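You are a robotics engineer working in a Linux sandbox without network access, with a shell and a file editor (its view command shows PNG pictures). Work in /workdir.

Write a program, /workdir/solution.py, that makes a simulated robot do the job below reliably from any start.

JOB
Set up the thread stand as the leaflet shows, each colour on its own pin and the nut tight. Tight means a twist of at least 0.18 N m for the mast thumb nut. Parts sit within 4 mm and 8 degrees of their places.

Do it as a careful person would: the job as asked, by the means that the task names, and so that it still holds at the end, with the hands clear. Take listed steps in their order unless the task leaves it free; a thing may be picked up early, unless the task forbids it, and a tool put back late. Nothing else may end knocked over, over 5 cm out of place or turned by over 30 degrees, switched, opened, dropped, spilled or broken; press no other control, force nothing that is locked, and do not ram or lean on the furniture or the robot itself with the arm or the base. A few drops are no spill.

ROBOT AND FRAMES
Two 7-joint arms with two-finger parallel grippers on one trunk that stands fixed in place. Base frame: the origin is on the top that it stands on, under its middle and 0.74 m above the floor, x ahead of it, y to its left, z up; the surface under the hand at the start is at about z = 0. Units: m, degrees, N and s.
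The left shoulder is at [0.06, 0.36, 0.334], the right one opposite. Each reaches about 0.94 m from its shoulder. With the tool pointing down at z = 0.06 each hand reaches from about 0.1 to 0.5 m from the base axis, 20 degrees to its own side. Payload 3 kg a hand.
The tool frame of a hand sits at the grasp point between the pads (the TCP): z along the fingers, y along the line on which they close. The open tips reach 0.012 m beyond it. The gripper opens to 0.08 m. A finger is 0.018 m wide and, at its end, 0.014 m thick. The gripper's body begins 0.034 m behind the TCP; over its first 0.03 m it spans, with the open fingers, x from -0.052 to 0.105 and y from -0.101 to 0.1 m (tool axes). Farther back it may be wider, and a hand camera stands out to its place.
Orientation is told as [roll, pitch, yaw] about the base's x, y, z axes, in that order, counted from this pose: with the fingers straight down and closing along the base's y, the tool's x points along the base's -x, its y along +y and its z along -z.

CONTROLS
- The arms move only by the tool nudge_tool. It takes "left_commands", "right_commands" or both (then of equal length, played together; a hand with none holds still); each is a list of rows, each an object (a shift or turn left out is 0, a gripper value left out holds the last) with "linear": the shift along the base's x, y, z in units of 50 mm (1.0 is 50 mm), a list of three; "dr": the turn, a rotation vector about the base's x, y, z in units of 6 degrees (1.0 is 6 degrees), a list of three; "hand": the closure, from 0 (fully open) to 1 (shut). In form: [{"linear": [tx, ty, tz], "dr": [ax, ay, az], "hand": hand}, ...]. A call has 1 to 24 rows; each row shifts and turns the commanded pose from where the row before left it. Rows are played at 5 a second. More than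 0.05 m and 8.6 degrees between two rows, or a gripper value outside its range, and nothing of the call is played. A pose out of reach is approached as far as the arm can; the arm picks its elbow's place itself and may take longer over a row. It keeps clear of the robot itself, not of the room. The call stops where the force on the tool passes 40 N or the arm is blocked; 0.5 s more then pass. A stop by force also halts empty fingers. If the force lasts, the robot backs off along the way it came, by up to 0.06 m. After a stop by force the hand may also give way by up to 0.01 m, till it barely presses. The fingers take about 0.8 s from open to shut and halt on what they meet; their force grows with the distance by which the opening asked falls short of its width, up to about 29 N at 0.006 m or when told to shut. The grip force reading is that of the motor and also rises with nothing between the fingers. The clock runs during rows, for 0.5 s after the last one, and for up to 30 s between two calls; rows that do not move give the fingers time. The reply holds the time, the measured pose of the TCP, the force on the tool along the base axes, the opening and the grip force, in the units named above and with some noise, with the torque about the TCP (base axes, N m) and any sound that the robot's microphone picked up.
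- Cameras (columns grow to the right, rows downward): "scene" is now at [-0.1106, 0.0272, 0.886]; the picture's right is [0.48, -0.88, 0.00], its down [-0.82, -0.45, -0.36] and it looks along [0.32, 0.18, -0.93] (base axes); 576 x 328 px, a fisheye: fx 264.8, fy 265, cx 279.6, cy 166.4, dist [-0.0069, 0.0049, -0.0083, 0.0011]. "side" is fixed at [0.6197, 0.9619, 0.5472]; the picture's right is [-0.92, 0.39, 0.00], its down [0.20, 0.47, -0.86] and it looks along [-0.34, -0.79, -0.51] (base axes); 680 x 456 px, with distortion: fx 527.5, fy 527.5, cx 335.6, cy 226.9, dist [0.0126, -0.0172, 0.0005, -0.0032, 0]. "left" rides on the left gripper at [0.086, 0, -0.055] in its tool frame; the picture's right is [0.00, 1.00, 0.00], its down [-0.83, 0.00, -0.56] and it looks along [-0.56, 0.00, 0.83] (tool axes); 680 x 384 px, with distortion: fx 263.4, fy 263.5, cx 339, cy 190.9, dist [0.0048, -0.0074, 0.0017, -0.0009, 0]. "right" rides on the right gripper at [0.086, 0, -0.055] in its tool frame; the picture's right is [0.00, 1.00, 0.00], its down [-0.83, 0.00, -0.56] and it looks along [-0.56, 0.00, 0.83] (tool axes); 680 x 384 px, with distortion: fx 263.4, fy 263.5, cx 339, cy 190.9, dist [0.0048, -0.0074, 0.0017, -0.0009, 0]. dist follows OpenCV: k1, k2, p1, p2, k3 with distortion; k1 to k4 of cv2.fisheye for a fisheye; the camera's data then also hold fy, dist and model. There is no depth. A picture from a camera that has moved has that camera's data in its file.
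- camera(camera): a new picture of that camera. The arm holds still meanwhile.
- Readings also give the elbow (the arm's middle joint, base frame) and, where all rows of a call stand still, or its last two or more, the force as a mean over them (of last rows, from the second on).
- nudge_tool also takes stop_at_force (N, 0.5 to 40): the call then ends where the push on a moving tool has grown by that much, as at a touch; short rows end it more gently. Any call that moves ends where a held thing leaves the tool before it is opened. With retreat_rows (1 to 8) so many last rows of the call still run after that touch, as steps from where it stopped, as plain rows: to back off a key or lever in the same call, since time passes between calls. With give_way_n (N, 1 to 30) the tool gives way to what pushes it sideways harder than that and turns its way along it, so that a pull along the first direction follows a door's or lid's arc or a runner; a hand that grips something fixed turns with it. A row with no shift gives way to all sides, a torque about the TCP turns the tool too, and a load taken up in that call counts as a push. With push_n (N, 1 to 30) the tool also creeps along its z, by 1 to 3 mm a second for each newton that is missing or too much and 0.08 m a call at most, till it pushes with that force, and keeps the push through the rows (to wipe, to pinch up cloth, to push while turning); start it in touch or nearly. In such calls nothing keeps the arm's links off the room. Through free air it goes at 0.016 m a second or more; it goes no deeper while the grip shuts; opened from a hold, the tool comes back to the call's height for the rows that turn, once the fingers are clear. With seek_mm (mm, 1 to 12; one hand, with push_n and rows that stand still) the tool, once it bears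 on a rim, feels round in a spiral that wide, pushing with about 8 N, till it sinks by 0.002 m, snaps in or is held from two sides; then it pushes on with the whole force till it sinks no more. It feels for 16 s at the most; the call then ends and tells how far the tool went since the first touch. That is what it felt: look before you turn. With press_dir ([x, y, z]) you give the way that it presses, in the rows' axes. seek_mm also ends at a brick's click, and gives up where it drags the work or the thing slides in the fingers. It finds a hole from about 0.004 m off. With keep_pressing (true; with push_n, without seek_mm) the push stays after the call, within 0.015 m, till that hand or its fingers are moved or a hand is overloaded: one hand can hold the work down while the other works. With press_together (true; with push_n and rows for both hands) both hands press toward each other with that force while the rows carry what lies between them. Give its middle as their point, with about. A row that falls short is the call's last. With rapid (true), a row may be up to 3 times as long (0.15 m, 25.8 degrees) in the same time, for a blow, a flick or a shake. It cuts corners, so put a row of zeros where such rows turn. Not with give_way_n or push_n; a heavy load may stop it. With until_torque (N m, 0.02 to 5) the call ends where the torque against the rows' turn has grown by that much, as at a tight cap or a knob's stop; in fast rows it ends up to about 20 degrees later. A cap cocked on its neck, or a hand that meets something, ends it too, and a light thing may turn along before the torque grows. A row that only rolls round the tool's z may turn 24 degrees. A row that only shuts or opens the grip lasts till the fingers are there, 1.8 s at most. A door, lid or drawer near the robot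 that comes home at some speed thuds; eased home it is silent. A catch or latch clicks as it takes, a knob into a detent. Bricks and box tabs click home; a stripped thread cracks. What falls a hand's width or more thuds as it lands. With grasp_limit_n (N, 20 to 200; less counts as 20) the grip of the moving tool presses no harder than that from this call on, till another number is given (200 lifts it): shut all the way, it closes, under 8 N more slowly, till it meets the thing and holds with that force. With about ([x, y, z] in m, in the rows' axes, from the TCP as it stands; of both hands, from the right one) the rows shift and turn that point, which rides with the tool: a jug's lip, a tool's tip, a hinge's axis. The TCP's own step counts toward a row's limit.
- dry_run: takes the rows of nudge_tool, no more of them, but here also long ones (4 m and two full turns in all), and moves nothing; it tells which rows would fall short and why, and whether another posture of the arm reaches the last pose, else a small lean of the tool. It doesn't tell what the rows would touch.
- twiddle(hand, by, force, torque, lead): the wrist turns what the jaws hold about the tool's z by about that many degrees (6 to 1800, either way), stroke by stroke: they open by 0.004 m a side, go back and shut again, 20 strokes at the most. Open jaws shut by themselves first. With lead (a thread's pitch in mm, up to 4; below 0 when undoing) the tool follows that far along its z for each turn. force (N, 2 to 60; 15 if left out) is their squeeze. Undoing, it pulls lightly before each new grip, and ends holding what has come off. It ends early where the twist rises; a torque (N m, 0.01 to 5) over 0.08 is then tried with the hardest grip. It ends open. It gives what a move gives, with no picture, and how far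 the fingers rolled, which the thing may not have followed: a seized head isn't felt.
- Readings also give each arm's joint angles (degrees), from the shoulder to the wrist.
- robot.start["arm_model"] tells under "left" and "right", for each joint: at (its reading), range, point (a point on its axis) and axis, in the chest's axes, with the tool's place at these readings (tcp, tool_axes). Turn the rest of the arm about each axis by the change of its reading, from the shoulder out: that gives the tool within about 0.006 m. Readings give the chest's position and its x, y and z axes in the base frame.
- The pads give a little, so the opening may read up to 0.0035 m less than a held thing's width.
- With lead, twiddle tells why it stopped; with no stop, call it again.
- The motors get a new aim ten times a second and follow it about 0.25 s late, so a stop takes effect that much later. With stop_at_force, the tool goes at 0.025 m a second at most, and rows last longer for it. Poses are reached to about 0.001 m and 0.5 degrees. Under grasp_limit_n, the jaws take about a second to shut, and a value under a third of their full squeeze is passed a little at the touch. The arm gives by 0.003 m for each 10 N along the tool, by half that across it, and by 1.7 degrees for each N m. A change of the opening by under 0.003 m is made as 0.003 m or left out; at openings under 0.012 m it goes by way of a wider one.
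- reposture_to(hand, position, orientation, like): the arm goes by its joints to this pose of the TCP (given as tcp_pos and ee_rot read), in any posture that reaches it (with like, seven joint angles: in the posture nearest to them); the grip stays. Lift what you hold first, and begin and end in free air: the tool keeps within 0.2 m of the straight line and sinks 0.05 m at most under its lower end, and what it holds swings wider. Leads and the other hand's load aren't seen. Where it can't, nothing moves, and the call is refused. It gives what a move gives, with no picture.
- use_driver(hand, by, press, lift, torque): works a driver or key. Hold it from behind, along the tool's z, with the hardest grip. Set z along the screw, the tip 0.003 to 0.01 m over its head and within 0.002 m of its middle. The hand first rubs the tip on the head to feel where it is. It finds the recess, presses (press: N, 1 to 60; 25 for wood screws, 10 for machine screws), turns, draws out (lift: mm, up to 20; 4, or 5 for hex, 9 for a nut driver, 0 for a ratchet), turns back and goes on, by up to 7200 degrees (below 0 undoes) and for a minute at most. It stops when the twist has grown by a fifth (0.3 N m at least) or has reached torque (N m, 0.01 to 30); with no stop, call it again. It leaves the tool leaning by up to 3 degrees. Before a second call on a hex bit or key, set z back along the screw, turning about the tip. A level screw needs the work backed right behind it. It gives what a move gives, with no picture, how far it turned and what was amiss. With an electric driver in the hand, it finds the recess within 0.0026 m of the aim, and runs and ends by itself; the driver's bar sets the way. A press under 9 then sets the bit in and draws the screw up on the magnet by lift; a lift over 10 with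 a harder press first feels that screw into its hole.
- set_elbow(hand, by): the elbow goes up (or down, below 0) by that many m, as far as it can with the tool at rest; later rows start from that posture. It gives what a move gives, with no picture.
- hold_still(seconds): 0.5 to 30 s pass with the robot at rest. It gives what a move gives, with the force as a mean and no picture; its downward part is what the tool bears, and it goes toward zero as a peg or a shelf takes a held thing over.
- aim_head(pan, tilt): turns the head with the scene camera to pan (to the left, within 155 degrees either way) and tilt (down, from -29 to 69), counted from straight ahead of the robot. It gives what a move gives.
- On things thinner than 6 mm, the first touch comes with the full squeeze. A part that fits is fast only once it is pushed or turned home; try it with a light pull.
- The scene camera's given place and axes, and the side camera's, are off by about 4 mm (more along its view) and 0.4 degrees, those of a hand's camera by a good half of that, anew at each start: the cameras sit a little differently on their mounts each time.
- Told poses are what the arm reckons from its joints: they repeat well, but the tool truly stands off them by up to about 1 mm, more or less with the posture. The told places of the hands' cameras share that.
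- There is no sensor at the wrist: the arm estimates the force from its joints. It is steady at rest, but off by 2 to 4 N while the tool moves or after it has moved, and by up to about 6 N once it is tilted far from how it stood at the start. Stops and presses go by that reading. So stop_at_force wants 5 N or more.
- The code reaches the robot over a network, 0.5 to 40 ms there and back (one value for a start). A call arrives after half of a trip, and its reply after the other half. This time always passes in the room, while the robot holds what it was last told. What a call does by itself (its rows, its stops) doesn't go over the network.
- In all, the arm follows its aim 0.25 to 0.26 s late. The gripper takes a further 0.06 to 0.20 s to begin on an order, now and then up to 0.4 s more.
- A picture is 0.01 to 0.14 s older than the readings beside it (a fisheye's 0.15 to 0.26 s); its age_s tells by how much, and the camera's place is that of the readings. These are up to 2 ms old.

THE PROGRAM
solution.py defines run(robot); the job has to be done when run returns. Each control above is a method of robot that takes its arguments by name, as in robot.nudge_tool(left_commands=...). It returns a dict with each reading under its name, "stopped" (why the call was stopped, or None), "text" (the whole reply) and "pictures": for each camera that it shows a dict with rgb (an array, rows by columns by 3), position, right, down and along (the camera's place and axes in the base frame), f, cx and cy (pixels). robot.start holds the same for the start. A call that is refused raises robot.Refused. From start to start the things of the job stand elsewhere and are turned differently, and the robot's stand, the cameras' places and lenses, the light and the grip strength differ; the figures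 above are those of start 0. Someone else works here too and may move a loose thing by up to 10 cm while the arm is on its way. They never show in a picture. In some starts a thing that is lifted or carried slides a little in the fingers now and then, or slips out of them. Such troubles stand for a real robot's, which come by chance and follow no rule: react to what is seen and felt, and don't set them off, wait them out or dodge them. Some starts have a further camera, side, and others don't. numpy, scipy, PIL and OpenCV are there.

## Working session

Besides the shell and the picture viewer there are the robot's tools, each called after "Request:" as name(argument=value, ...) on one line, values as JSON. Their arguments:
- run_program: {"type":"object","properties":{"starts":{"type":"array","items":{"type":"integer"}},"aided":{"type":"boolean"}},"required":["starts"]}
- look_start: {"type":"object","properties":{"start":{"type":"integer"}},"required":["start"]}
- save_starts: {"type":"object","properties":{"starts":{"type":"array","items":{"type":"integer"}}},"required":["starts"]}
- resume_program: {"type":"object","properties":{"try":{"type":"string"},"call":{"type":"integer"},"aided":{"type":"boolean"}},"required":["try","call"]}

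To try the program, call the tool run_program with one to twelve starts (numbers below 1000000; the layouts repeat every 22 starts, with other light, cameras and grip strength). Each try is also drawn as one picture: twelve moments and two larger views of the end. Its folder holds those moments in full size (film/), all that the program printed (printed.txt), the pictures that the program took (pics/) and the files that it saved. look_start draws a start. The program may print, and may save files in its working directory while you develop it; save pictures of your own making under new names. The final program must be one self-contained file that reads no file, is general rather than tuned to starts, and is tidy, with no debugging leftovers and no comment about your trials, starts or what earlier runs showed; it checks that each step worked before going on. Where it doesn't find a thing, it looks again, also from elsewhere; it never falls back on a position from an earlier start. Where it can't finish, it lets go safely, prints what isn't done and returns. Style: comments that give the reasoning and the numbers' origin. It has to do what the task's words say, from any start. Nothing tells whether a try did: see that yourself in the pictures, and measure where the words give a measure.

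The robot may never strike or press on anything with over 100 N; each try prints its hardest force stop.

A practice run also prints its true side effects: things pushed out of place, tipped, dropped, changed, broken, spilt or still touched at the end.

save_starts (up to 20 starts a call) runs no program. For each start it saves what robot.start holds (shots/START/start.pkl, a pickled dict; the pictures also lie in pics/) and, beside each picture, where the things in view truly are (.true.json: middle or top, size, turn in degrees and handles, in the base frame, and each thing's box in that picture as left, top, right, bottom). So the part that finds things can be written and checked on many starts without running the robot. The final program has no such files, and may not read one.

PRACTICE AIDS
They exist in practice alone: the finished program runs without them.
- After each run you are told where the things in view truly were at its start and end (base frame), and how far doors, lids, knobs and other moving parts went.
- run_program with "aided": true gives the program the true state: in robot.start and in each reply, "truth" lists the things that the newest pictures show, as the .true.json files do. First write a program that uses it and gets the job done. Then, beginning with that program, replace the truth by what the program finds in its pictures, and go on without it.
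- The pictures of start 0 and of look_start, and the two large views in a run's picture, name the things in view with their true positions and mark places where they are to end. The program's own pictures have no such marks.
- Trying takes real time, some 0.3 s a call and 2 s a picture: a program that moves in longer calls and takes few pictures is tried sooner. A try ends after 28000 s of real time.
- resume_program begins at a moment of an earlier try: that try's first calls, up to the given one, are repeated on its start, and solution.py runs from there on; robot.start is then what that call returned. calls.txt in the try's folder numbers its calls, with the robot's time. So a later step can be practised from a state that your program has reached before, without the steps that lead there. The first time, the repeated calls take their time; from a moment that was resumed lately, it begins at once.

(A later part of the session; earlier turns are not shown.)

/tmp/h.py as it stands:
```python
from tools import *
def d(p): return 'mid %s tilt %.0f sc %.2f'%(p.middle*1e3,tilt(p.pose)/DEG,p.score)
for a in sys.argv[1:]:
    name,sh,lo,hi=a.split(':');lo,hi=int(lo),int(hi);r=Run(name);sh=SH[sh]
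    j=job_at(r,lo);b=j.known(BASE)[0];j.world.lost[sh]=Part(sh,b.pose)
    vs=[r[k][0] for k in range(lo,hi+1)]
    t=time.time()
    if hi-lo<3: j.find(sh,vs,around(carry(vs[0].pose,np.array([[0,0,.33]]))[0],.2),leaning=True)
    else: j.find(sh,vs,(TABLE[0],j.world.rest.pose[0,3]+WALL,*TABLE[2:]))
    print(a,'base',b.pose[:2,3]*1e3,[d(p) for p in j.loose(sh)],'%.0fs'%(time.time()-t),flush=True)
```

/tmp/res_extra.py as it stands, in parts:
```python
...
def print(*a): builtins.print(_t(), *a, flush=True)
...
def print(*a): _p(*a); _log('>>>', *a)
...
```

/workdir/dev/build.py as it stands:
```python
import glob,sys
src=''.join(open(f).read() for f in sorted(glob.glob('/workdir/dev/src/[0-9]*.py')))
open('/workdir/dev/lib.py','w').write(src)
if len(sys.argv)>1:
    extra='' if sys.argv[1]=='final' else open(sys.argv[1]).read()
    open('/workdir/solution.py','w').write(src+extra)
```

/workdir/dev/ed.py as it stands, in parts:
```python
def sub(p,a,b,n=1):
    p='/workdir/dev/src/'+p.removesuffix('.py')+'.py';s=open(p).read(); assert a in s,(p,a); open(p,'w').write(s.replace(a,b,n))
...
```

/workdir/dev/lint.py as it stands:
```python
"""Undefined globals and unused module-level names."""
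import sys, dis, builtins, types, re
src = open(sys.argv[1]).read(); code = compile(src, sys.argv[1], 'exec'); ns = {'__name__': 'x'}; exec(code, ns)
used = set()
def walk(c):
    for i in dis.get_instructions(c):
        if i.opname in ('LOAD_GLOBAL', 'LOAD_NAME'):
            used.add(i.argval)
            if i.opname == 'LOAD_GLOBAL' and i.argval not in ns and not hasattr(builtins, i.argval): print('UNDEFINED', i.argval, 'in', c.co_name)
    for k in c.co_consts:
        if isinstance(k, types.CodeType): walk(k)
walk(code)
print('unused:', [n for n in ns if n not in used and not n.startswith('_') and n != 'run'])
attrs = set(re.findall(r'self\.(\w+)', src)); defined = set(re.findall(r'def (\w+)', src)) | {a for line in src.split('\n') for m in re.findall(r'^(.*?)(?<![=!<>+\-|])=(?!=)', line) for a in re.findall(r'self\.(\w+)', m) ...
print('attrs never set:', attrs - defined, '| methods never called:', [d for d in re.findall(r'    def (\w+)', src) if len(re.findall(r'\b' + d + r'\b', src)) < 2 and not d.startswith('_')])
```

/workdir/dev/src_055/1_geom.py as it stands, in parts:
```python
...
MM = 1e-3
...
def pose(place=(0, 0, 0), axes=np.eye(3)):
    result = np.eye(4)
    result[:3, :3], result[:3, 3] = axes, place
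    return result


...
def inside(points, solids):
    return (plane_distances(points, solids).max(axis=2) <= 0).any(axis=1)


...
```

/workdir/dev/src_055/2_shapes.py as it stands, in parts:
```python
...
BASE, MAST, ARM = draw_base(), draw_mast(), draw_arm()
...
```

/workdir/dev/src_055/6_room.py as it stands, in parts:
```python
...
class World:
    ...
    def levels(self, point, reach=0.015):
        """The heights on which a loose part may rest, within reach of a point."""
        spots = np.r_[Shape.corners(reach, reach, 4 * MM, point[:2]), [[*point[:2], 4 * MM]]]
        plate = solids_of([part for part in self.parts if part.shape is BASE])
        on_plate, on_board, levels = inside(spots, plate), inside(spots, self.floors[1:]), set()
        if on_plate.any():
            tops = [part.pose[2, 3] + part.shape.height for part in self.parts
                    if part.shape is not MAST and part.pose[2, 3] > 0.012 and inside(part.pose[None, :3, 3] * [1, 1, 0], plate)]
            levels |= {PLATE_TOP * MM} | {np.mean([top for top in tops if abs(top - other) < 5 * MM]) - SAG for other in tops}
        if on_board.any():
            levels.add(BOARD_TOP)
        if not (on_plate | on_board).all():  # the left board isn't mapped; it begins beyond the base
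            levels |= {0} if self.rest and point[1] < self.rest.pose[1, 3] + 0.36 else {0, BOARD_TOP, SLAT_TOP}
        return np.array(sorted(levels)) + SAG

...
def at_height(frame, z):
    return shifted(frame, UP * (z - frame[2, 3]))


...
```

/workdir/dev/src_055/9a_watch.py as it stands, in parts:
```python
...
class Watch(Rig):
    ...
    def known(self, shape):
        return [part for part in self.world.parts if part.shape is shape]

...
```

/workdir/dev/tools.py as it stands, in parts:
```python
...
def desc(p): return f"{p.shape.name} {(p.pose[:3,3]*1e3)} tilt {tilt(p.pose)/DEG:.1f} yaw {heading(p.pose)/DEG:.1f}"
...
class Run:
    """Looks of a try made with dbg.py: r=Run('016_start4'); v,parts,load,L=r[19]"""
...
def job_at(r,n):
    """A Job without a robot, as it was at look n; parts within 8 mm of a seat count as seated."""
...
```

```bash
cd /workdir/dev; export OMP_NUM_THREADS=1 PYTHONPATH=$PYTHONPATH:.; grep -n "def inside" -A4 src/1_geom.py; grep -n "\.levels(" src/*.py; python3 - <<'EOF'
from ed import *
sub('6_room',"""part.pose[2, 3] > 0.012 and inside(part.pose[None, :3, 3] * [1, 1, 0], plate)]""",
"""part.pose[2, 3] > 0.012 and inside(at_height(part.pose, 4 * MM)[None, :3, 3], plate)]""")
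EOF
python3 build.py final; python3 - <<'EOF'
from tools import *
r=Run('053_start23')
j=job_at(r,175);print(desc(j.known(BASE)[0]),j.world.levels(np.array([.384,.022,0]),.05)*1e3)
EOF
(python3 /tmp/h.py 053_start31:nut:119:121 053_start31:nut:125:142 053_start24:pad:40:42 053_start25:cone:128:130 > /tmp/h1.txt 2>&1 &) ; python3 /tmp/h.py 053_start23:nut:175:177 053_start23:nut:178:195 053_start27:cone:108:110; sleep 45; cat /tmp/h1.txt; for s in 22 23 25 26 27 29 31; do ./key.sh 053_start$s | grep -A6 LETGO | grep "LETGO\|FIND" | cut -c1-30,31-75 | awk -v s=$s '/LETGO/{l=$0;f=1;next} f{print s, l, "|", $0; f=0}' | sed -E 's/\[ ?[0-9.]+ [0-9]+ c[0-9]+ (p[0-9]+)\]/\1/g' | cut -c1-75; done
```

```text
122:def inside(points, solids):
123-    return (plane_distances(points, solids).max(axis=2) <= 0).any(axis=1)
124-
125-
126-def hidden(points, eye, solids):
src/4_search.py:39:            for level in [low] + [level for level in world.levels([x, y], TILE / 2) if level > raised]:
src/4_search.py:104:    levels = [level for level in world.levels(part.middle) if abs(level - lowest(part)) < 0.012]
src/4_search.py:140:            rests = any(-7 * MM < lowest(part) - level < 0.02 for level in world.levels(part.middle, 0.05))
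src/9a_watch.py:184:            top = self.world.levels(spot, 0.05).max()
base [356.   50.2   0.5] tilt 0.1 yaw 0.0 [ 15.   24.5  74.5 142.5 196.6 214.4 220.6]
053_start23:nut:175:177 base [356.   50.2] [] 19s
053_start23:nut:178:195 base [356.   50.2] [] 48s
053_start27:cone:108:110 base [355.1  50.1] ['mid [273.1 235.6  66.9] tilt 0 sc 0.00', 'mid [237.  320.9  68. ] tilt 0 sc 0.00', 'mid [517.1 113.8  26.3] tilt 95 sc 0.64'] 84s
053_start31:nut:119:121 base [368.6 149.7] [] 21s
053_start31:nut:125:142 base [368.6 149.7] ['mid [492.3 140.1   8.6] tilt 0 sc 0.63'] 57s
053_start24:pad:40:42 base [354.4 -50.8] ['mid [ 220.7 -389.9   13. ] tilt 0 sc 0.00', 'mid [ 231.1 -302.1   13.7] tilt 0 sc 0.00', 'mid [ 366.7 -114.1   19.3] tilt 0 sc 0.96'] 1s
22 p39 >>> LETGO pad rel base [ 57. 60. 153.] | p42 FIND ['pad [ 137.2 -190
22 p55 >>> LETGO holder rel base [-59. 56. 172.] | p61 FIND ['holder [419. 
22 p109 >>> LETGO guide arm rel base [ 56. 123. 273.] | p115 FIND ['guide a
22 p149 >>> LETGO nut rel base [ -0. 0. 265.] | p152 FIND ['nut [277.4 149.
23 p45 >>> LETGO pad rel base [ 108. -157. 218.] | p51 FIND ['pad [ 181. -2
23 p80 >>> LETGO pad rel base [ 28. -57. 152.] | p86 FIND ['pad [382.8 0.8 
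23 p105 >>> LETGO holder rel base [ 35. 77. 171.] | p111 FIND ['holder [ 41
23 p153 >>> LETGO spacer rel base [ -17. -267. 168.] | p156 FIND ['spacer [
23 p174 >>> LETGO nut rel base [ 28. -28. 263.] | p177 FIND []
25 p31 >>> LETGO pad rel base [-58. 58. 153.] | p37 FIND ['pad [ 214. -398.
25 p54 >>> LETGO holder rel base [ 22. -44. 176.] | p60 FIND ['holder [ 426
25 p75 >>> LETGO holder rel base [ 34. 39. 172.] | p81 FIND ['holder [ 403.
25 p124 >>> LETGO cone rel base [ 73. 32. 206.] | p130 FIND ['cone [116. 11
26 p47 >>> LETGO pad rel base [ 57. -59. 153.] | p50 FIND ['pad [479.7 28. 
26 p57 >>> LETGO holder rel base [-57. 59. 172.] | p60 FIND ['holder [419.9
26 p68 >>> LETGO holder rel base [-58. -57. 174.] | p74 FIND ['holder [ 450
26 p98 >>> LETGO holder rel base [ 35. -39. 185.] | p104 FIND ['holder [299
26 p116 >>> LETGO mast rel base [ 0. 1. 259.] | p119 FIND []
27 p65 >>> LETGO holder rel base [ 42. -295. 282.] | p68 FIND []
27 p107 >>> LETGO cone rel base [ 90. 146. 255.] | p110 FIND ['cone [273.2 
29 p45 >>> LETGO pad rel base [-22. -41. 251.] | p51 FIND ['pad [ 368. -190
29 p68 >>> LETGO holder rel base [ 33. -245. 179.] | p71 FIND ['holder [ 47
29 p148 >>> LETGO spacer rel base [-27. -30. 264.] | p154 FIND ['spacer [ 3
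31 p118 >>> LETGO nut rel base [ -0. -0. 264.] | p121 FIND ['nut [291. 154.
```

```bash
cd /workdir/dev; ls -la --time-style=full-iso ../runs/054_start22 | awk '{print $7,$9}'; ls -la --time-style=full-iso mkres4.py | awk '{print $7}'; export OMP_NUM_THREADS=1 PYTHONPATH=$PYTHONPATH:.; cp ../solution.py solution_055.py; python3 mkres4.py
```

```text
 
13:36:53.970849518 .
12:58:54.854753389 ..
00:00:00.000000000 calls.txt
13:36:53.958849518 film
00:00:00.000000000 film.png
13:36:23.799754647 log.txt
13:36:19.406848060 looks.pkl
13:36:19.375070962 pics
13:36:23.794848245 postures.pkl
13:36:23.798848246 printed.txt
12:58:54.862828583 solution.py
12:58:03.450340650
```

Request:
resume_program(try="053_start23", call=857)

```text
start 23: the program ran to its end; ended at 1885 s after 64 calls; force stops 0; side effects: none; picture: runs/055_start23/film.png
truly, at the start (base frame, m): thread stand base middle [0.355, 0.05, 0.045], turned -90.0 degrees; cone pad middle [0.181, -0.103, 0.005], turned -123.0 degrees; cone holder middle [0.42, -0.11, 0.033], turned -90.0 degrees; overlock cone middle [0.463, 0.315, 0.067], turned 6.0 degrees; cone pad middle [0.341, -0.293, 0.013], turned -30.0 degrees; cone holder middle [0.404, -0.207, 0.033], turned -142.0 degrees; overlock cone middle [0.183, 0.302, 0.059], turned -6.0 degrees; cone pad middle [0.181, -0.28, 0.005], turned 57.0 degrees; cone holder middle [0.415, -0.285, 0.033], turned -90.0 degrees; overlock cone middle [0.26, 0.238, 0.067], turned -92.0 degrees; cone pad middle [0.321, -0.14, 0.013], turned 153.0 degrees; cone holder middle [0.485, -0.102, 0.033], turned -111.0 degrees; overlock cone middle [0.374, 0.231, 0.067], turned -3.0 degrees; square mast middle [0.483, -0.245, 0.118], turned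 -90.0 degrees; thread guide arm middle [0.323, 0.424, 0.018], turned -2.0 degrees; thread guide arm middle [0.324, 0.474, 0.018], turned -2.0 degrees
truly, at the end (base frame, m): thread stand base middle [0.355, 0.05, 0.045], turned -90.0 degrees; cone pad middle [0.297, -0.008, 0.019], turned -101.0 degrees; cone holder middle [0.297, -0.009, 0.049], turned -70.0 degrees; overlock cone middle [0.413, 0.109, 0.083], turned -33.0 degrees; cone pad middle [0.413, -0.009, 0.019], turned -167.0 degrees; cone holder middle [0.297, 0.108, 0.049], turned -101.0 degrees; overlock cone middle [0.413, -0.008, 0.083], turned -26.0 degrees; cone pad middle [0.413, 0.107, 0.019], turned -15.0 degrees; cone holder middle [0.414, -0.008, 0.049], turned -39.0 degrees; overlock cone middle [0.297, 0.108, 0.083], turned -122.0 degrees; cone pad middle [0.297, 0.107, 0.019], turned 172.0 degrees; cone holder middle [0.414, 0.108, 0.049], turned -101.0 degrees; overlock cone middle [0.296, -0.007, 0.083], turned -103.0 degrees; square mast middle [0.355, 0.05, 0.124], turned -45.0 degrees; thread guide arm middle [0.355, 0.05, 0.217], turned -136.0 degrees; thread guide arm middle [0.355, 0.05, 0.193], turned -49.0 degrees
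[1635.6   24 c18 p3] FIND ['nut [390.8  10.3 196.5] tilt 19.7 yaw 104.2 s0.54']
[1663.2   25 c22 p4] Once more: things have changed round a nut.
[1884.9   27 c61 p10] The thread stand is set up, and its nut is tight.
[1884.9   27 c61 p10] END
```

```bash
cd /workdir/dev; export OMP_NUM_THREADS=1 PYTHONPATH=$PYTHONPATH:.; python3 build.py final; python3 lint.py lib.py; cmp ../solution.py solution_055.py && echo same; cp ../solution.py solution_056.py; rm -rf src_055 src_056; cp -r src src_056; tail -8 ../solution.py
```

```text
unused: []
attrs never set: set() | methods never called: []
same

def run(robot):
    job = Job(robot)
    try:
        job.do()
    except (Unfinished, Mishap) as reason:
        print(f'Stopping: {reason}.')
    job.finish()
```

Request:
run_program(starts=[254,255,256,257,258,259,260,261,262,263,264,265])

```text
start 254: the program ran to its end; ended at 1536 s after 689 calls; force stops 0; side effects: none; picture: runs/056_start254/film.png
truly, at the start (base frame, m): thread stand base middle [0.366, 0.059, 0.045], turned -91.0 degrees; cone pad middle [0.213, -0.109, 0.013], turned -102.0 degrees; cone holder middle [0.42, -0.11, 0.033], turned -90.0 degrees; overlock cone middle [0.446, 0.349, 0.067], turned -12.0 degrees; cone pad middle [0.282, -0.288, 0.013], turned -178.0 degrees; cone holder middle [0.403, -0.198, 0.033], turned -146.0 degrees; overlock cone middle [0.25, 0.362, 0.067], turned 14.0 degrees; cone pad middle [0.139, -0.245, 0.005], turned 94.0 degrees; cone holder middle [0.415, -0.285, 0.033], turned -90.0 degrees; overlock cone middle [0.172, 0.266, 0.063], turned 55.0 degrees; cone pad middle [0.34, -0.112, 0.013], turned -90.0 degrees; cone holder middle [0.495, -0.119, 0.033], turned 13.0 degrees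; overlock cone middle [0.445, 0.256, 0.067], turned -10.0 degrees; square mast middle [0.483, -0.245, 0.118], turned -90.0 degrees; thread guide arm middle [0.316, 0.43, 0.018], turned -3.0 degrees; thread guide arm middle [0.319, 0.479, 0.018], turned -3.0 degrees
truly, at the end (base frame, m): thread stand base middle [0.366, 0.059, 0.045], turned -91.0 degrees; cone pad middle [0.307, 0.001, 0.019], turned -62.0 degrees; cone holder middle [0.308, 0.002, 0.049], turned -70.0 degrees; overlock cone middle [0.424, 0.116, 0.083], turned -41.0 degrees; cone pad middle [0.425, 0.116, 0.019], turned -128.0 degrees; cone holder middle [0.309, 0.117, 0.049], turned -106.0 degrees; overlock cone middle [0.423, 0.0, 0.083], turned -48.0 degrees; cone pad middle [0.424, 0.0, 0.019], turned 173.0 degrees; cone holder middle [0.424, -0.001, 0.049], turned -50.0 degrees; overlock cone middle [0.309, 0.117, 0.083], turned -166.0 degrees; cone pad middle [0.308, 0.117, 0.019], turned -68.0 degrees; cone holder middle [0.424, 0.116, 0.049], turned 40.0 degrees; overlock cone middle [0.307, 0.001, 0.083], turned -130.0 degrees; square mast middle [0.366, 0.059, 0.124], turned -47.0 degrees; thread guide arm middle [0.366, 0.059, 0.217], turned -142.0 degrees; thread guide arm middle [0.366, 0.059, 0.193], turned -47.0 degrees
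The pad for khaki has met the rim of its seat.
Once more: the holder has slipped out of the fingers.
A picture is left out: the right arm finds no way there
Once more: the mast does not come to rest over its seat.
The mast has met the rim of its seat.
The thread stand is set up, and its nut is tight.

start 255: the program ran to its end; ended at 1368 s after 636 calls; force stops 0; side effects: none; picture: runs/056_start255/film.png
truly, at the start (base frame, m): thread stand base middle [0.355, 0.05, 0.045], turned -90.0 degrees; cone pad middle [0.253, -0.112, 0.013], turned -90.0 degrees; cone holder middle [0.42, -0.11, 0.033], turned -90.0 degrees; overlock cone middle [0.47, 0.209, 0.067], turned 143.0 degrees; cone pad middle [0.305, -0.197, 0.013], turned -29.0 degrees; cone holder middle [0.394, -0.211, 0.033], turned -14.0 degrees; overlock cone middle [0.263, 0.318, 0.067], turned -90.0 degrees; cone pad middle [0.153, -0.245, 0.005], turned 72.0 degrees; cone holder middle [0.444, -0.303, 0.033], turned -169.0 degrees; overlock cone middle [0.306, 0.212, 0.067], turned 108.0 degrees; cone pad middle [0.34, -0.112, 0.013], turned -90.0 degrees; cone holder middle [0.494, -0.131, 0.033], turned -139.0 degrees; overlock cone middle [0.431, 0.336, 0.067], turned 172.0 degrees; square mast middle [0.483, -0.245, 0.118], turned -90.0 degrees; thread guide arm middle [0.32, 0.41, 0.018], turned 0.0 degrees; thread guide arm middle [0.32, 0.46, 0.018], turned 0.0 degrees
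truly, at the end (base frame, m): thread stand base middle [0.355, 0.05, 0.045], turned -90.0 degrees; cone pad middle [0.297, -0.007, 0.019], turned -79.0 degrees; cone holder middle [0.296, -0.008, 0.049], turned -70.0 degrees; overlock cone middle [0.413, 0.108, 0.083], turned 113.0 degrees; cone pad middle [0.413, 0.109, 0.019], turned -20.0 degrees; cone holder middle [0.297, 0.109, 0.049], turned 26.0 degrees; overlock cone middle [0.413, -0.008, 0.083], turned -169.0 degrees; cone pad middle [0.413, -0.008, 0.019], turned 43.0 degrees; cone holder middle [0.413, -0.007, 0.049], turned -138.0 degrees; overlock cone middle [0.295, 0.108, 0.083], turned 98.0 degrees; cone pad middle [0.296, 0.108, 0.019], turned -50.0 degrees; cone holder middle [0.413, 0.109, 0.049], turned -109.0 degrees; overlock cone middle [0.296, -0.008, 0.083], turned 62.0 degrees; square mast middle [0.355, 0.05, 0.124], turned -45.0 degrees; thread guide arm middle [0.355, 0.05, 0.217], turned -135.0 degrees; thread guide arm middle [0.355, 0.05, 0.193], turned -44.0 degrees
Once more: the jaws did not get hold of a holder.
Once more: things have changed round a holder.
The thread stand is set up, and its nut is tight.

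start 256: the program ran to its end; ended at 1469 s after 769 calls; force stops 0; side effects: none; picture: runs/056_start256/film.png
truly, at the start (base frame, m): thread stand base middle [0.376, -0.155, 0.045], turned -91.0 degrees; cone pad middle [0.253, -0.312, 0.013], turned -90.0 degrees; cone holder middle [0.471, -0.311, 0.033], turned 78.0 degrees; overlock cone middle [0.391, 0.009, 0.067], turned -156.0 degrees; cone pad middle [0.282, -0.416, 0.013], turned 65.0 degrees; cone holder middle [0.415, -0.39, 0.033], turned -90.0 degrees; overlock cone middle [0.24, 0.143, 0.067], turned 150.0 degrees; cone pad middle [0.146, -0.515, 0.005], turned -138.0 degrees; cone holder middle [0.41, -0.458, 0.033], turned -165.0 degrees; overlock cone middle [0.169, 0.016, 0.059], turned 89.0 degrees; cone pad middle [0.34, -0.312, 0.013], turned -90.0 degrees; cone holder middle [0.485, -0.392, 0.033], turned 138.0 degrees; overlock cone middle [0.435, 0.121, 0.067], turned -6.0 degrees; square mast middle [0.483, -0.445, 0.118], turned -90.0 degrees; thread guide arm middle [0.32, 0.21, 0.018], turned 0.0 degrees; thread guide arm middle [0.32, 0.26, 0.018], turned 0.0 degrees
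truly, at the end (base frame, m): thread stand base middle [0.376, -0.155, 0.045], turned -91.0 degrees; cone pad middle [0.435, -0.099, 0.019], turned -164.0 degrees; cone holder middle [0.317, -0.213, 0.049], turned 37.0 degrees; overlock cone middle [0.434, -0.099, 0.083], turned -116.0 degrees; cone pad middle [0.317, -0.212, 0.019], turned 103.0 degrees; cone holder middle [0.319, -0.097, 0.049], turned -110.0 degrees; overlock cone middle [0.433, -0.214, 0.083], turned 159.0 degrees; cone pad middle [0.432, -0.214, 0.019], turned 9.0 degrees; cone holder middle [0.435, -0.098, 0.049], turned -118.0 degrees; overlock cone middle [0.317, -0.095, 0.083], turned -152.0 degrees; cone pad middle [0.319, -0.096, 0.019], turned -52.0 degrees; cone holder middle [0.433, -0.214, 0.049], turned 157.0 degrees; overlock cone middle [0.316, -0.212, 0.083], turned -108.0 degrees; square mast middle [0.376, -0.155, 0.124], turned -46.0 degrees; thread guide arm middle [0.376, -0.155, 0.193], turned -47.0 degrees; thread guide arm middle [0.376, -0.155, 0.199], turned -45.0 degrees
Once more: the lower guide arm is not home.
Once more: a guide arm is not where it was.
Once more: a guide arm is not where it was.
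Stopping: a guide arm was not found.
Not done: upper guide arm, nut, tightening the nut.

start 257: the program ran to its end; ended at 1364 s after 636 calls; force stops 0; side effects: none; picture: runs/056_start257/film.png
truly, at the start (base frame, m): thread stand base middle [0.355, 0.15, 0.045], turned -90.0 degrees; cone pad middle [0.151, -0.012, 0.005], turned -124.0 degrees; cone holder middle [0.42, -0.01, 0.033], turned -90.0 degrees; overlock cone middle [0.408, 0.31, 0.067], turned 153.0 degrees; cone pad middle [0.253, -0.1, 0.013], turned -90.0 degrees; cone holder middle [0.397, -0.115, 0.033], turned 11.0 degrees; overlock cone middle [0.231, 0.424, 0.067], turned -79.0 degrees; cone pad middle [0.146, -0.162, 0.005], turned -136.0 degrees; cone holder middle [0.415, -0.185, 0.033], turned -90.0 degrees; overlock cone middle [0.304, 0.324, 0.067], turned 93.0 degrees; cone pad middle [0.34, -0.012, 0.013], turned -90.0 degrees; cone holder middle [0.498, -0.048, 0.033], turned 16.0 degrees; overlock cone middle [0.424, 0.423, 0.067], turned -85.0 degrees; square mast middle [0.483, -0.145, 0.118], turned -90.0 degrees; thread guide arm middle [0.32, 0.51, 0.018], turned 0.0 degrees; thread guide arm middle [0.32, 0.56, 0.018], turned 0.0 degrees
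truly, at the end (base frame, m): thread stand base middle [0.355, 0.15, 0.045], turned -90.0 degrees; cone pad middle [0.297, 0.091, 0.019], turned -138.0 degrees; cone holder middle [0.298, 0.093, 0.049], turned -70.0 degrees; overlock cone middle [0.413, 0.208, 0.083], turned 113.0 degrees; cone pad middle [0.413, 0.208, 0.019], turned -70.0 degrees; cone holder middle [0.297, 0.209, 0.049], turned 41.0 degrees; overlock cone middle [0.413, 0.092, 0.083], turned -180.0 degrees; cone pad middle [0.413, 0.092, 0.019], turned -99.0 degrees; cone holder middle [0.413, 0.093, 0.049], turned -49.0 degrees; overlock cone middle [0.297, 0.208, 0.083], turned -77.0 degrees; cone pad middle [0.297, 0.208, 0.019], turned -72.0 degrees; cone holder middle [0.414, 0.208, 0.049], turned 56.0 degrees; overlock cone middle [0.297, 0.092, 0.083], turned 156.0 degrees; square mast middle [0.355, 0.15, 0.124], turned -44.0 degrees; thread guide arm middle [0.355, 0.15, 0.217], turned 45.0 degrees; thread guide arm middle [0.355, 0.15, 0.193], turned -45.0 degrees
Once more: things have changed round a cone.
The thread stand is set up, and its nut is tight.

start 258: the program ran to its end; ended at 1448 s after 680 calls; force stops 0; side effects: none; picture: runs/056_start258/film.png
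truly, at the start (base frame, m): thread stand base middle [0.355, -0.15, 0.045], turned -90.0 degrees; cone pad middle [0.253, -0.312, 0.013], turned -90.0 degrees; cone holder middle [0.42, -0.31, 0.033], turned -90.0 degrees; overlock cone middle [0.42, 0.018, 0.067], turned 124.0 degrees; cone pad middle [0.253, -0.4, 0.013], turned -90.0 degrees; cone holder middle [0.386, -0.418, 0.033], turned -111.0 degrees; overlock cone middle [0.28, 0.099, 0.067], turned -1.0 degrees; cone pad middle [0.169, -0.501, 0.005], turned 64.0 degrees; cone holder middle [0.478, -0.505, 0.033], turned -167.0 degrees; overlock cone middle [0.107, 0.021, 0.059], turned -81.0 degrees; cone pad middle [0.335, -0.304, 0.013], turned -50.0 degrees; cone holder middle [0.49, -0.371, 0.033], turned 157.0 degrees; overlock cone middle [0.449, 0.135, 0.067], turned -61.0 degrees; square mast middle [0.483, -0.445, 0.118], turned -90.0 degrees; thread guide arm middle [0.32, 0.21, 0.018], turned 0.0 degrees; thread guide arm middle [0.32, 0.26, 0.018], turned 0.0 degrees
truly, at the end (base frame, m): thread stand base middle [0.355, -0.15, 0.045], turned -90.0 degrees; cone pad middle [0.413, -0.091, 0.019], turned -159.0 degrees; cone holder middle [0.297, -0.208, 0.049], turned -50.0 degrees; overlock cone middle [0.413, -0.091, 0.083], turned 154.0 degrees; cone pad middle [0.297, -0.207, 0.019], turned -50.0 degrees; cone holder middle [0.413, -0.091, 0.049], turned -80.0 degrees; overlock cone middle [0.412, -0.207, 0.083], turned -22.0 degrees; cone pad middle [0.413, -0.208, 0.019], turned 172.0 degrees; cone holder middle [0.413, -0.209, 0.049], turned -127.0 degrees; overlock cone middle [0.294, -0.093, 0.083], turned 39.0 degrees; cone pad middle [0.296, -0.092, 0.019], turned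 -39.0 degrees; cone holder middle [0.296, -0.092, 0.049], turned 57.0 degrees; overlock cone middle [0.296, -0.209, 0.083], turned -159.0 degrees; square mast middle [0.355, -0.15, 0.124], turned -47.0 degrees; thread guide arm middle [0.355, -0.15, 0.193], turned -47.0 degrees; thread guide arm middle [0.355, -0.15, 0.217], turned 40.0 degrees
Once more: things have changed round a holder.
Once more: things have changed round a cone.
The nut has met the rim of its seat.
The nut has met the rim of its seat.
The thread stand is set up, and its nut is tight.

start 259: the program ran to its end; ended at 1570 s after 748 calls; force stops 0; side effects: none; picture: runs/056_start259/film.png
truly, at the start (base frame, m): thread stand base middle [0.347, 0.051, 0.045], turned -86.0 degrees; cone pad middle [0.253, -0.112, 0.013], turned -90.0 degrees; cone holder middle [0.42, -0.11, 0.033], turned -90.0 degrees; overlock cone middle [0.36, 0.234, 0.067], turned -90.0 degrees; cone pad middle [0.291, -0.255, 0.013], turned 9.0 degrees; cone holder middle [0.375, -0.203, 0.033], turned 169.0 degrees; overlock cone middle [0.245, 0.345, 0.067], turned -6.0 degrees; cone pad middle [0.166, -0.248, 0.005], turned -168.0 degrees; cone holder middle [0.415, -0.285, 0.033], turned -90.0 degrees; overlock cone middle [0.234, 0.237, 0.067], turned 146.0 degrees; cone pad middle [0.34, -0.112, 0.013], turned -90.0 degrees; cone holder middle [0.485, -0.16, 0.033], turned -90.0 degrees; overlock cone middle [0.405, 0.323, 0.067], turned 3.0 degrees; square mast middle [0.483, -0.245, 0.118], turned -90.0 degrees; thread guide arm middle [0.323, 0.421, 0.018], turned 0.0 degrees; thread guide arm middle [0.323, 0.471, 0.018], turned 0.0 degrees
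truly, at the end (base frame, m): thread stand base middle [0.347, 0.051, 0.045], turned -86.0 degrees; cone pad middle [0.293, -0.012, 0.019], turned -106.0 degrees; cone holder middle [0.293, -0.011, 0.049], turned -66.0 degrees; overlock cone middle [0.402, 0.112, 0.083], turned -106.0 degrees; cone pad middle [0.401, 0.113, 0.019], turned 56.0 degrees; cone holder middle [0.285, 0.105, 0.049], turned -157.0 degrees; overlock cone middle [0.408, -0.003, 0.083], turned -72.0 degrees; cone pad middle [0.409, -0.003, 0.019], turned -92.0 degrees; cone holder middle [0.409, -0.003, 0.049], turned -36.0 degrees; overlock cone middle [0.284, 0.105, 0.083], turned 49.0 degrees; cone pad middle [0.285, 0.104, 0.019], turned -69.0 degrees; cone holder middle [0.4, 0.113, 0.049], turned -56.0 degrees; overlock cone middle [0.293, -0.011, 0.083], turned -123.0 degrees; square mast middle [0.347, 0.051, 0.124], turned -41.0 degrees; thread guide arm middle [0.347, 0.051, 0.217], turned -136.0 degrees; thread guide arm middle [0.347, 0.051, 0.193], turned -43.0 degrees
A picture is left out: the left arm finds no way there
Once more: things have changed round a nut.
Once more: nudge_tool was refused: row 1 steps farther than a row can; nothing moved.
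Once more: nudge_tool was refused: row 1 steps farther than a row can; nothing moved.
Once more: nudge_tool was refused: row 1 steps farther than a row can; nothing moved.
The thread stand is set up, and its nut is tight.

start 260: the program ran to its end; ended at 1779 s after 817 calls; force stops 1, the hardest at 40 N; side effects: none; picture: runs/056_start260/film.png
truly, at the start (base frame, m): thread stand base middle [0.29, -0.046, 0.045], turned -92.0 degrees; cone pad middle [0.108, -0.205, 0.005], turned 56.0 degrees; cone holder middle [0.358, -0.2, 0.033], turned 5.0 degrees; overlock cone middle [0.391, 0.139, 0.067], turned 166.0 degrees; cone pad middle [0.209, -0.217, 0.013], turned -70.0 degrees; cone holder middle [0.377, -0.294, 0.033], turned -30.0 degrees; overlock cone middle [0.108, 0.222, 0.059], turned 152.0 degrees; cone pad middle [0.185, -0.384, 0.013], turned -144.0 degrees; cone holder middle [0.332, -0.398, 0.033], turned 33.0 degrees; overlock cone middle [0.087, 0.118, 0.059], turned -94.0 degrees; cone pad middle [0.29, -0.212, 0.013], turned -90.0 degrees; cone holder middle [0.44, -0.4, 0.033], turned 126.0 degrees; overlock cone middle [0.322, 0.245, 0.067], turned 173.0 degrees; square mast middle [0.433, -0.345, 0.118], turned -90.0 degrees; thread guide arm middle [0.27, 0.31, 0.018], turned 0.0 degrees; thread guide arm middle [0.27, 0.36, 0.018], turned 0.0 degrees
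truly, at the end (base frame, m): thread stand base middle [0.29, -0.046, 0.045], turned -92.0 degrees; cone pad middle [0.351, 0.01, 0.019], turned 114.0 degrees; cone holder middle [0.234, 0.015, 0.049], turned 52.0 degrees; overlock cone middle [0.351, 0.009, 0.083], turned -126.0 degrees; cone pad middle [0.23, -0.102, 0.019], turned -53.0 degrees; cone holder middle [0.23, -0.102, 0.049], turned -40.0 degrees; overlock cone middle [0.345, -0.105, 0.083], turned -164.0 degrees; cone pad middle [0.345, -0.106, 0.019], turned -176.0 degrees; cone holder middle [0.351, 0.01, 0.049], turned 130.0 degrees; overlock cone middle [0.234, 0.015, 0.083], turned -37.0 degrees; cone pad middle [0.235, 0.014, 0.019], turned -91.0 degrees; cone holder middle [0.345, -0.107, 0.049], turned -179.0 degrees; overlock cone middle [0.229, -0.101, 0.083], turned 120.0 degrees; square mast middle [0.29, -0.046, 0.124], turned -50.0 degrees; thread guide arm middle [0.29, -0.046, 0.193], turned -50.0 degrees; thread guide arm middle [0.29, -0.046, 0.217], turned -141.0 degrees
Once more: the cone has slipped out of the fingers.
A picture is left out: the left arm finds no way there
Once more: the cone has slipped out of the fingers.
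The thread stand is set up, and its nut is tight.

start 261: the program ran to its end; ended at 1004 s after 560 calls; force stops 0; side effects: ts cone black is still touched; picture: runs/056_start261/film.png
truly, at the start (base frame, m): thread stand base middle [0.355, 0.0, 0.045], turned -90.0 degrees; cone pad middle [0.253, -0.162, 0.013], turned -90.0 degrees; cone holder middle [0.42, -0.16, 0.033], turned -90.0 degrees; overlock cone middle [0.391, 0.155, 0.067], turned 32.0 degrees; cone pad middle [0.214, -0.239, 0.013], turned -166.0 degrees; cone holder middle [0.391, -0.241, 0.033], turned -87.0 degrees; overlock cone middle [0.263, 0.268, 0.067], turned -90.0 degrees; cone pad middle [0.225, -0.366, 0.013], turned -104.0 degrees; cone holder middle [0.439, -0.348, 0.033], turned -61.0 degrees; overlock cone middle [0.134, 0.191, 0.059], turned 117.0 degrees; cone pad middle [0.34, -0.162, 0.013], turned -90.0 degrees; cone holder middle [0.496, -0.2, 0.033], turned -38.0 degrees; overlock cone middle [0.439, 0.294, 0.067], turned -34.0 degrees; square mast middle [0.483, -0.295, 0.118], turned -90.0 degrees; thread guide arm middle [0.32, 0.36, 0.018], turned 0.0 degrees; thread guide arm middle [0.32, 0.41, 0.018], turned 0.0 degrees
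truly, at the end (base frame, m): thread stand base middle [0.355, 0.0, 0.045], turned -90.0 degrees; cone pad middle [0.297, -0.057, 0.019], turned -80.0 degrees; cone holder middle [0.298, -0.057, 0.049], turned -70.0 degrees; overlock cone middle [0.412, 0.059, 0.083], turned 21.0 degrees; cone pad middle [0.413, 0.058, 0.019], turned 130.0 degrees; cone holder middle [0.297, 0.059, 0.049], turned -47.0 degrees; overlock cone middle [0.413, -0.058, 0.083], turned -121.0 degrees; cone pad middle [0.413, -0.058, 0.019], turned -110.0 degrees; cone holder middle [0.413, -0.057, 0.049], turned -60.0 degrees; overlock cone middle [0.132, 0.189, 0.249], turned 117.0 degrees; cone pad middle [0.297, 0.058, 0.019], turned -60.0 degrees; cone holder middle [0.413, 0.059, 0.049], turned 2.0 degrees; overlock cone middle [0.297, -0.058, 0.083], turned -98.0 degrees; square mast middle [0.355, 0.0, 0.124], turned -45.0 degrees; thread guide arm middle [0.32, 0.36, 0.018], turned 0.0 degrees; thread guide arm middle [0.32, 0.41, 0.018], turned 0.0 degrees
Once more: things have changed round a cone.
Once more: the right arm is kept from going there.
Once more: the right arm is kept from going there.
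Once more: the right arm is kept from going there.
Elsewhere: the right arm is kept from going there.
Elsewhere: the right arm is kept from going there.
Elsewhere: the right arm is kept from going there.
Elsewhere: the right arm is kept from going there.
Elsewhere: the right arm is kept from going there.
Elsewhere: the right arm is kept from going there.
Elsewhere: the right arm is kept from going there.
Elsewhere: the right arm is kept from going there.
Elsewhere: the right arm is kept from going there.
Elsewhere: the right arm finds no way there.
Elsewhere: the right arm is kept from going there.
Elsewhere: the right arm is kept from going there.
Elsewhere: the right arm finds no way there.
Stopping: there is nowhere to put the cone.
Elsewhere: the right arm is kept from going there.
Elsewhere: the right arm is kept from going there.
Elsewhere: the right arm is kept from going there.
Elsewhere: the right arm finds no way there.
Elsewhere: the right arm finds no way there.
Elsewhere: the right arm is kept from going there.
Elsewhere: the right arm is kept from going there.
Elsewhere: the right arm is kept from going there.
Elsewhere: the right arm is kept from going there.
Elsewhere: the right arm finds no way there.
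Elsewhere: the right arm finds no way there.
Elsewhere: the right arm is kept from going there.
Elsewhere: the right arm finds no way there.
At the end: there is nowhere to put the cone.
At the end: the right arm finds no way there.
Not done: black cone, lower guide arm, spacer, upper guide arm, nut, tightening the nut.

start 262: the program ran to its end; ended at 1337 s after 623 calls; force stops 0; side effects: none; picture: runs/056_start262/film.png
truly, at the start (base frame, m): thread stand base middle [0.343, 0.148, 0.045], turned -91.0 degrees; cone pad middle [0.217, -0.014, 0.013], turned 45.0 degrees; cone holder middle [0.376, -0.015, 0.033], turned -179.0 degrees; overlock cone middle [0.456, 0.373, 0.067], turned 150.0 degrees; cone pad middle [0.253, -0.1, 0.013], turned -90.0 degrees; cone holder middle [0.424, -0.074, 0.033], turned 1.0 degrees; overlock cone middle [0.232, 0.422, 0.067], turned 163.0 degrees; cone pad middle [0.137, -0.227, 0.005], turned -42.0 degrees; cone holder middle [0.437, -0.2, 0.033], turned 7.0 degrees; overlock cone middle [0.258, 0.336, 0.067], turned -95.0 degrees; cone pad middle [0.343, -0.177, 0.013], turned 178.0 degrees; cone holder middle [0.485, -0.06, 0.033], turned -90.0 degrees; overlock cone middle [0.354, 0.44, 0.067], turned -64.0 degrees; square mast middle [0.483, -0.145, 0.118], turned -90.0 degrees; thread guide arm middle [0.33, 0.519, 0.018], turned -5.0 degrees; thread guide arm middle [0.334, 0.569, 0.018], turned -5.0 degrees
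truly, at the end (base frame, m): thread stand base middle [0.343, 0.148, 0.045], turned -91.0 degrees; cone pad middle [0.286, 0.207, 0.019], turned 44.0 degrees; cone holder middle [0.286, 0.208, 0.049], turned -160.0 degrees; overlock cone middle [0.402, 0.205, 0.083], turned 99.0 degrees; cone pad middle [0.402, 0.205, 0.019], turned -82.0 degrees; cone holder middle [0.402, 0.206, 0.049], turned 20.0 degrees; overlock cone middle [0.4, 0.089, 0.083], turned 61.0 degrees; cone pad middle [0.401, 0.089, 0.019], turned -114.0 degrees; cone holder middle [0.4, 0.089, 0.049], turned 46.0 degrees; overlock cone middle [0.286, 0.207, 0.083], turned 114.0 degrees; cone pad middle [0.283, 0.091, 0.019], turned -156.0 degrees; cone holder middle [0.284, 0.092, 0.049], turned -51.0 degrees; overlock cone middle [0.284, 0.091, 0.083], turned -155.0 degrees; square mast middle [0.343, 0.148, 0.124], turned -45.0 degrees; thread guide arm middle [0.343, 0.148, 0.217], turned 43.0 degrees; thread guide arm middle [0.343, 0.148, 0.193], turned -47.0 degrees
The thread stand is set up, and its nut is tight.

start 263: the program ran to its end; ended at 1470 s after 682 calls; force stops 0; side effects: none; picture: runs/056_start263/film.png
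truly, at the start (base frame, m): thread stand base middle [0.355, -0.045, 0.045], turned -89.0 degrees; cone pad middle [0.253, -0.212, 0.013], turned -90.0 degrees; cone holder middle [0.465, -0.229, 0.033], turned 170.0 degrees; overlock cone middle [0.376, 0.118, 0.067], turned -1.0 degrees; cone pad middle [0.256, -0.288, 0.013], turned -93.0 degrees; cone holder middle [0.415, -0.29, 0.033], turned -90.0 degrees; overlock cone middle [0.263, 0.218, 0.067], turned -90.0 degrees; cone pad middle [0.202, -0.379, 0.011], turned -80.0 degrees; cone holder middle [0.473, -0.393, 0.033], turned 172.0 degrees; overlock cone middle [0.118, 0.19, 0.059], turned -140.0 degrees; cone pad middle [0.34, -0.212, 0.013], turned -90.0 degrees; cone holder middle [0.302, -0.437, 0.03], turned -178.0 degrees; overlock cone middle [0.426, 0.208, 0.067], turned -180.0 degrees; square mast middle [0.483, -0.345, 0.118], turned -90.0 degrees; thread guide arm middle [0.32, 0.31, 0.018], turned 0.0 degrees; thread guide arm middle [0.32, 0.36, 0.018], turned 0.0 degrees
truly, at the end (base frame, m): thread stand base middle [0.355, -0.045, 0.045], turned -89.0 degrees; cone pad middle [0.298, -0.104, 0.019], turned -79.0 degrees; cone holder middle [0.296, 0.012, 0.049], turned -149.0 degrees; overlock cone middle [0.412, 0.014, 0.083], turned -10.0 degrees; cone pad middle [0.412, 0.014, 0.019], turned -16.0 degrees; cone holder middle [0.298, -0.105, 0.049], turned -88.0 degrees; overlock cone middle [0.414, -0.102, 0.083], turned -109.0 degrees; cone pad middle [0.414, -0.102, 0.019], turned -118.0 degrees; cone holder middle [0.412, 0.015, 0.049], turned -137.0 degrees; overlock cone middle [0.295, 0.013, 0.083], turned 21.0 degrees; cone pad middle [0.296, 0.012, 0.019], turned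 -38.0 degrees; cone holder middle [0.415, -0.101, 0.049], turned 103.0 degrees; overlock cone middle [0.299, -0.105, 0.083], turned 71.0 degrees; square mast middle [0.355, -0.045, 0.124], turned -46.0 degrees; thread guide arm middle [0.355, -0.045, 0.217], turned 43.0 degrees; thread guide arm middle [0.355, -0.045, 0.193], turned -47.0 degrees
Once more: the guide arm has slipped out of the fingers.
The thread stand is set up, and its nut is tight.

start 264: the program ran to its end; ended at 1394 s after 669 calls; force stops 0; side effects: none; picture: runs/056_start264/film.png
truly, at the start (base frame, m): thread stand base middle [0.348, 0.154, 0.045], turned -88.0 degrees; cone pad middle [0.229, -0.007, 0.013], turned 28.0 degrees; cone holder middle [0.42, -0.01, 0.033], turned -90.0 degrees; overlock cone middle [0.345, 0.332, 0.067], turned -94.0 degrees; cone pad middle [0.253, -0.1, 0.013], turned -90.0 degrees; cone holder middle [0.415, -0.09, 0.033], turned -90.0 degrees; overlock cone middle [0.296, 0.424, 0.067], turned 9.0 degrees; cone pad middle [0.138, -0.19, 0.005], turned -128.0 degrees; cone holder middle [0.466, -0.197, 0.033], turned -143.0 degrees; overlock cone middle [0.252, 0.338, 0.067], turned -94.0 degrees; cone pad middle [0.34, -0.012, 0.013], turned -90.0 degrees; cone holder middle [0.485, -0.06, 0.033], turned -90.0 degrees; overlock cone middle [0.402, 0.424, 0.067], turned -72.0 degrees; square mast middle [0.483, -0.145, 0.118], turned -90.0 degrees; thread guide arm middle [0.321, 0.522, 0.018], turned -4.0 degrees; thread guide arm middle [0.324, 0.572, 0.018], turned -4.0 degrees
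truly, at the end (base frame, m): thread stand base middle [0.348, 0.154, 0.045], turned -88.0 degrees; cone pad middle [0.291, 0.095, 0.019], turned 33.0 degrees; cone holder middle [0.292, 0.095, 0.049], turned -69.0 degrees; overlock cone middle [0.404, 0.213, 0.083], turned -102.0 degrees; cone pad middle [0.403, 0.214, 0.019], turned -98.0 degrees; cone holder middle [0.289, 0.21, 0.049], turned -59.0 degrees; overlock cone middle [0.408, 0.098, 0.083], turned -61.0 degrees; cone pad middle [0.408, 0.097, 0.019], turned -74.0 degrees; cone holder middle [0.408, 0.097, 0.049], turned -111.0 degrees; overlock cone middle [0.289, 0.21, 0.083], turned 118.0 degrees; cone pad middle [0.288, 0.21, 0.019], turned -48.0 degrees; cone holder middle [0.404, 0.214, 0.049], turned -68.0 degrees; overlock cone middle [0.292, 0.094, 0.083], turned 139.0 degrees; square mast middle [0.348, 0.154, 0.124], turned -42.0 degrees; thread guide arm middle [0.348, 0.154, 0.217], turned 47.0 degrees; thread guide arm middle [0.348, 0.154, 0.193], turned -43.0 degrees
Once more: the mast does not come to rest over its seat.
The thread stand is set up, and its nut is tight.

start 265: the program ran to its end; ended at 1452 s after 658 calls; force stops 0; side effects: none; picture: runs/056_start265/film.png
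truly, at the start (base frame, m): thread stand base middle [0.355, 0.05, 0.045], turned -90.0 degrees; cone pad middle [0.181, -0.103, 0.005], turned -123.0 degrees; cone holder middle [0.42, -0.11, 0.033], turned -90.0 degrees; overlock cone middle [0.463, 0.315, 0.067], turned 6.0 degrees; cone pad middle [0.341, -0.293, 0.013], turned -30.0 degrees; cone holder middle [0.404, -0.207, 0.033], turned -142.0 degrees; overlock cone middle [0.183, 0.302, 0.059], turned -6.0 degrees; cone pad middle [0.181, -0.28, 0.005], turned 57.0 degrees; cone holder middle [0.415, -0.285, 0.033], turned -90.0 degrees; overlock cone middle [0.26, 0.238, 0.067], turned -92.0 degrees; cone pad middle [0.321, -0.14, 0.013], turned 153.0 degrees; cone holder middle [0.485, -0.102, 0.033], turned -111.0 degrees; overlock cone middle [0.374, 0.231, 0.067], turned -3.0 degrees; square mast middle [0.483, -0.245, 0.118], turned -90.0 degrees; thread guide arm middle [0.323, 0.424, 0.018], turned -2.0 degrees; thread guide arm middle [0.324, 0.474, 0.018], turned -2.0 degrees
truly, at the end (base frame, m): thread stand base middle [0.355, 0.05, 0.045], turned -90.0 degrees; cone pad middle [0.297, -0.008, 0.019], turned -105.0 degrees; cone holder middle [0.297, 0.108, 0.049], turned -60.0 degrees; overlock cone middle [0.413, 0.108, 0.083], turned -34.0 degrees; cone pad middle [0.413, 0.109, 0.019], turned 89.0 degrees; cone holder middle [0.297, -0.008, 0.049], turned -112.0 degrees; overlock cone middle [0.413, -0.005, 0.083], turned -26.0 degrees; cone pad middle [0.414, -0.008, 0.019], turned 8.0 degrees; cone holder middle [0.413, -0.008, 0.049], turned -40.0 degrees; overlock cone middle [0.297, 0.108, 0.083], turned -121.0 degrees; cone pad middle [0.297, 0.108, 0.019], turned 172.0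 degrees; cone holder middle [0.413, 0.107, 0.049], turned -81.0 degrees; overlock cone middle [0.296, -0.008, 0.083], turned -103.0 degrees; square mast middle [0.355, 0.05, 0.124], turned -45.0 degrees; thread guide arm middle [0.355, 0.05, 0.217], turned -137.0 degrees; thread guide arm middle [0.355, 0.05, 0.193], turned -46.0 degrees
Once more: things have changed round a nut.
The thread stand is set up, and its nut is tight.
```

```bash
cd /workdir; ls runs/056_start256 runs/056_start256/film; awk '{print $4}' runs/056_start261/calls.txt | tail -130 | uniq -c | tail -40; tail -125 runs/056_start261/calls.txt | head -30
```

```text
runs/056_start256:
calls.txt
film
film.png
pics
printed.txt
solution.py

runs/056_start256/film:
00_0s.png
01_34s.png
02_71s.png
03_126s.png
04_237s.png
05_335s.png
06_464s.png
07_647s.png
08_841s.png
09_1052s.png
10_1242s.png
11_1469s.png
      1 camera
      1 nudge_tool
      1 camera
      4 nudge_tool
      4 reposture_to
      1 dry_run
      1 nudge_tool
      1 camera
      3 nudge_tool
      1 camera
      5 nudge_tool
      1 camera
      1 nudge_tool
      5 reposture_to
      1 nudge_tool
      3 reposture_to
      1 dry_run
      1 camera
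      1 nudge_tool
      1 camera
     92 nudge_tool
435 842.3 s nudge_tool
436 844.3 s nudge_tool
437 845.5 s reposture_to
438 846.7 s reposture_to
439 847.9 s reposture_to
440 849.7 s reposture_to
441 849.7 s dry_run
442 851.8 s nudge_tool
443 851.8 s camera
444 854.0 s nudge_tool
445 855.1 s nudge_tool
446 859.1 s nudge_tool
447 859.1 s camera
448 860.7 s nudge_tool
449 862.6 s nudge_tool
450 867.5 s nudge_tool
451 868.8 s nudge_tool
452 871.6 s nudge_tool
453 871.6 s camera
454 877.8 s nudge_tool
455 879.6 s reposture_to
456 881.4 s reposture_to
457 883.1 s reposture_to
458 884.5 s reposture_to
459 886.1 s reposture_to
460 888.4 s nudge_tool
461 890.9 s reposture_to
462 892.4 s reposture_to
463 894.7 s reposture_to
464 894.7 s dry_run
```

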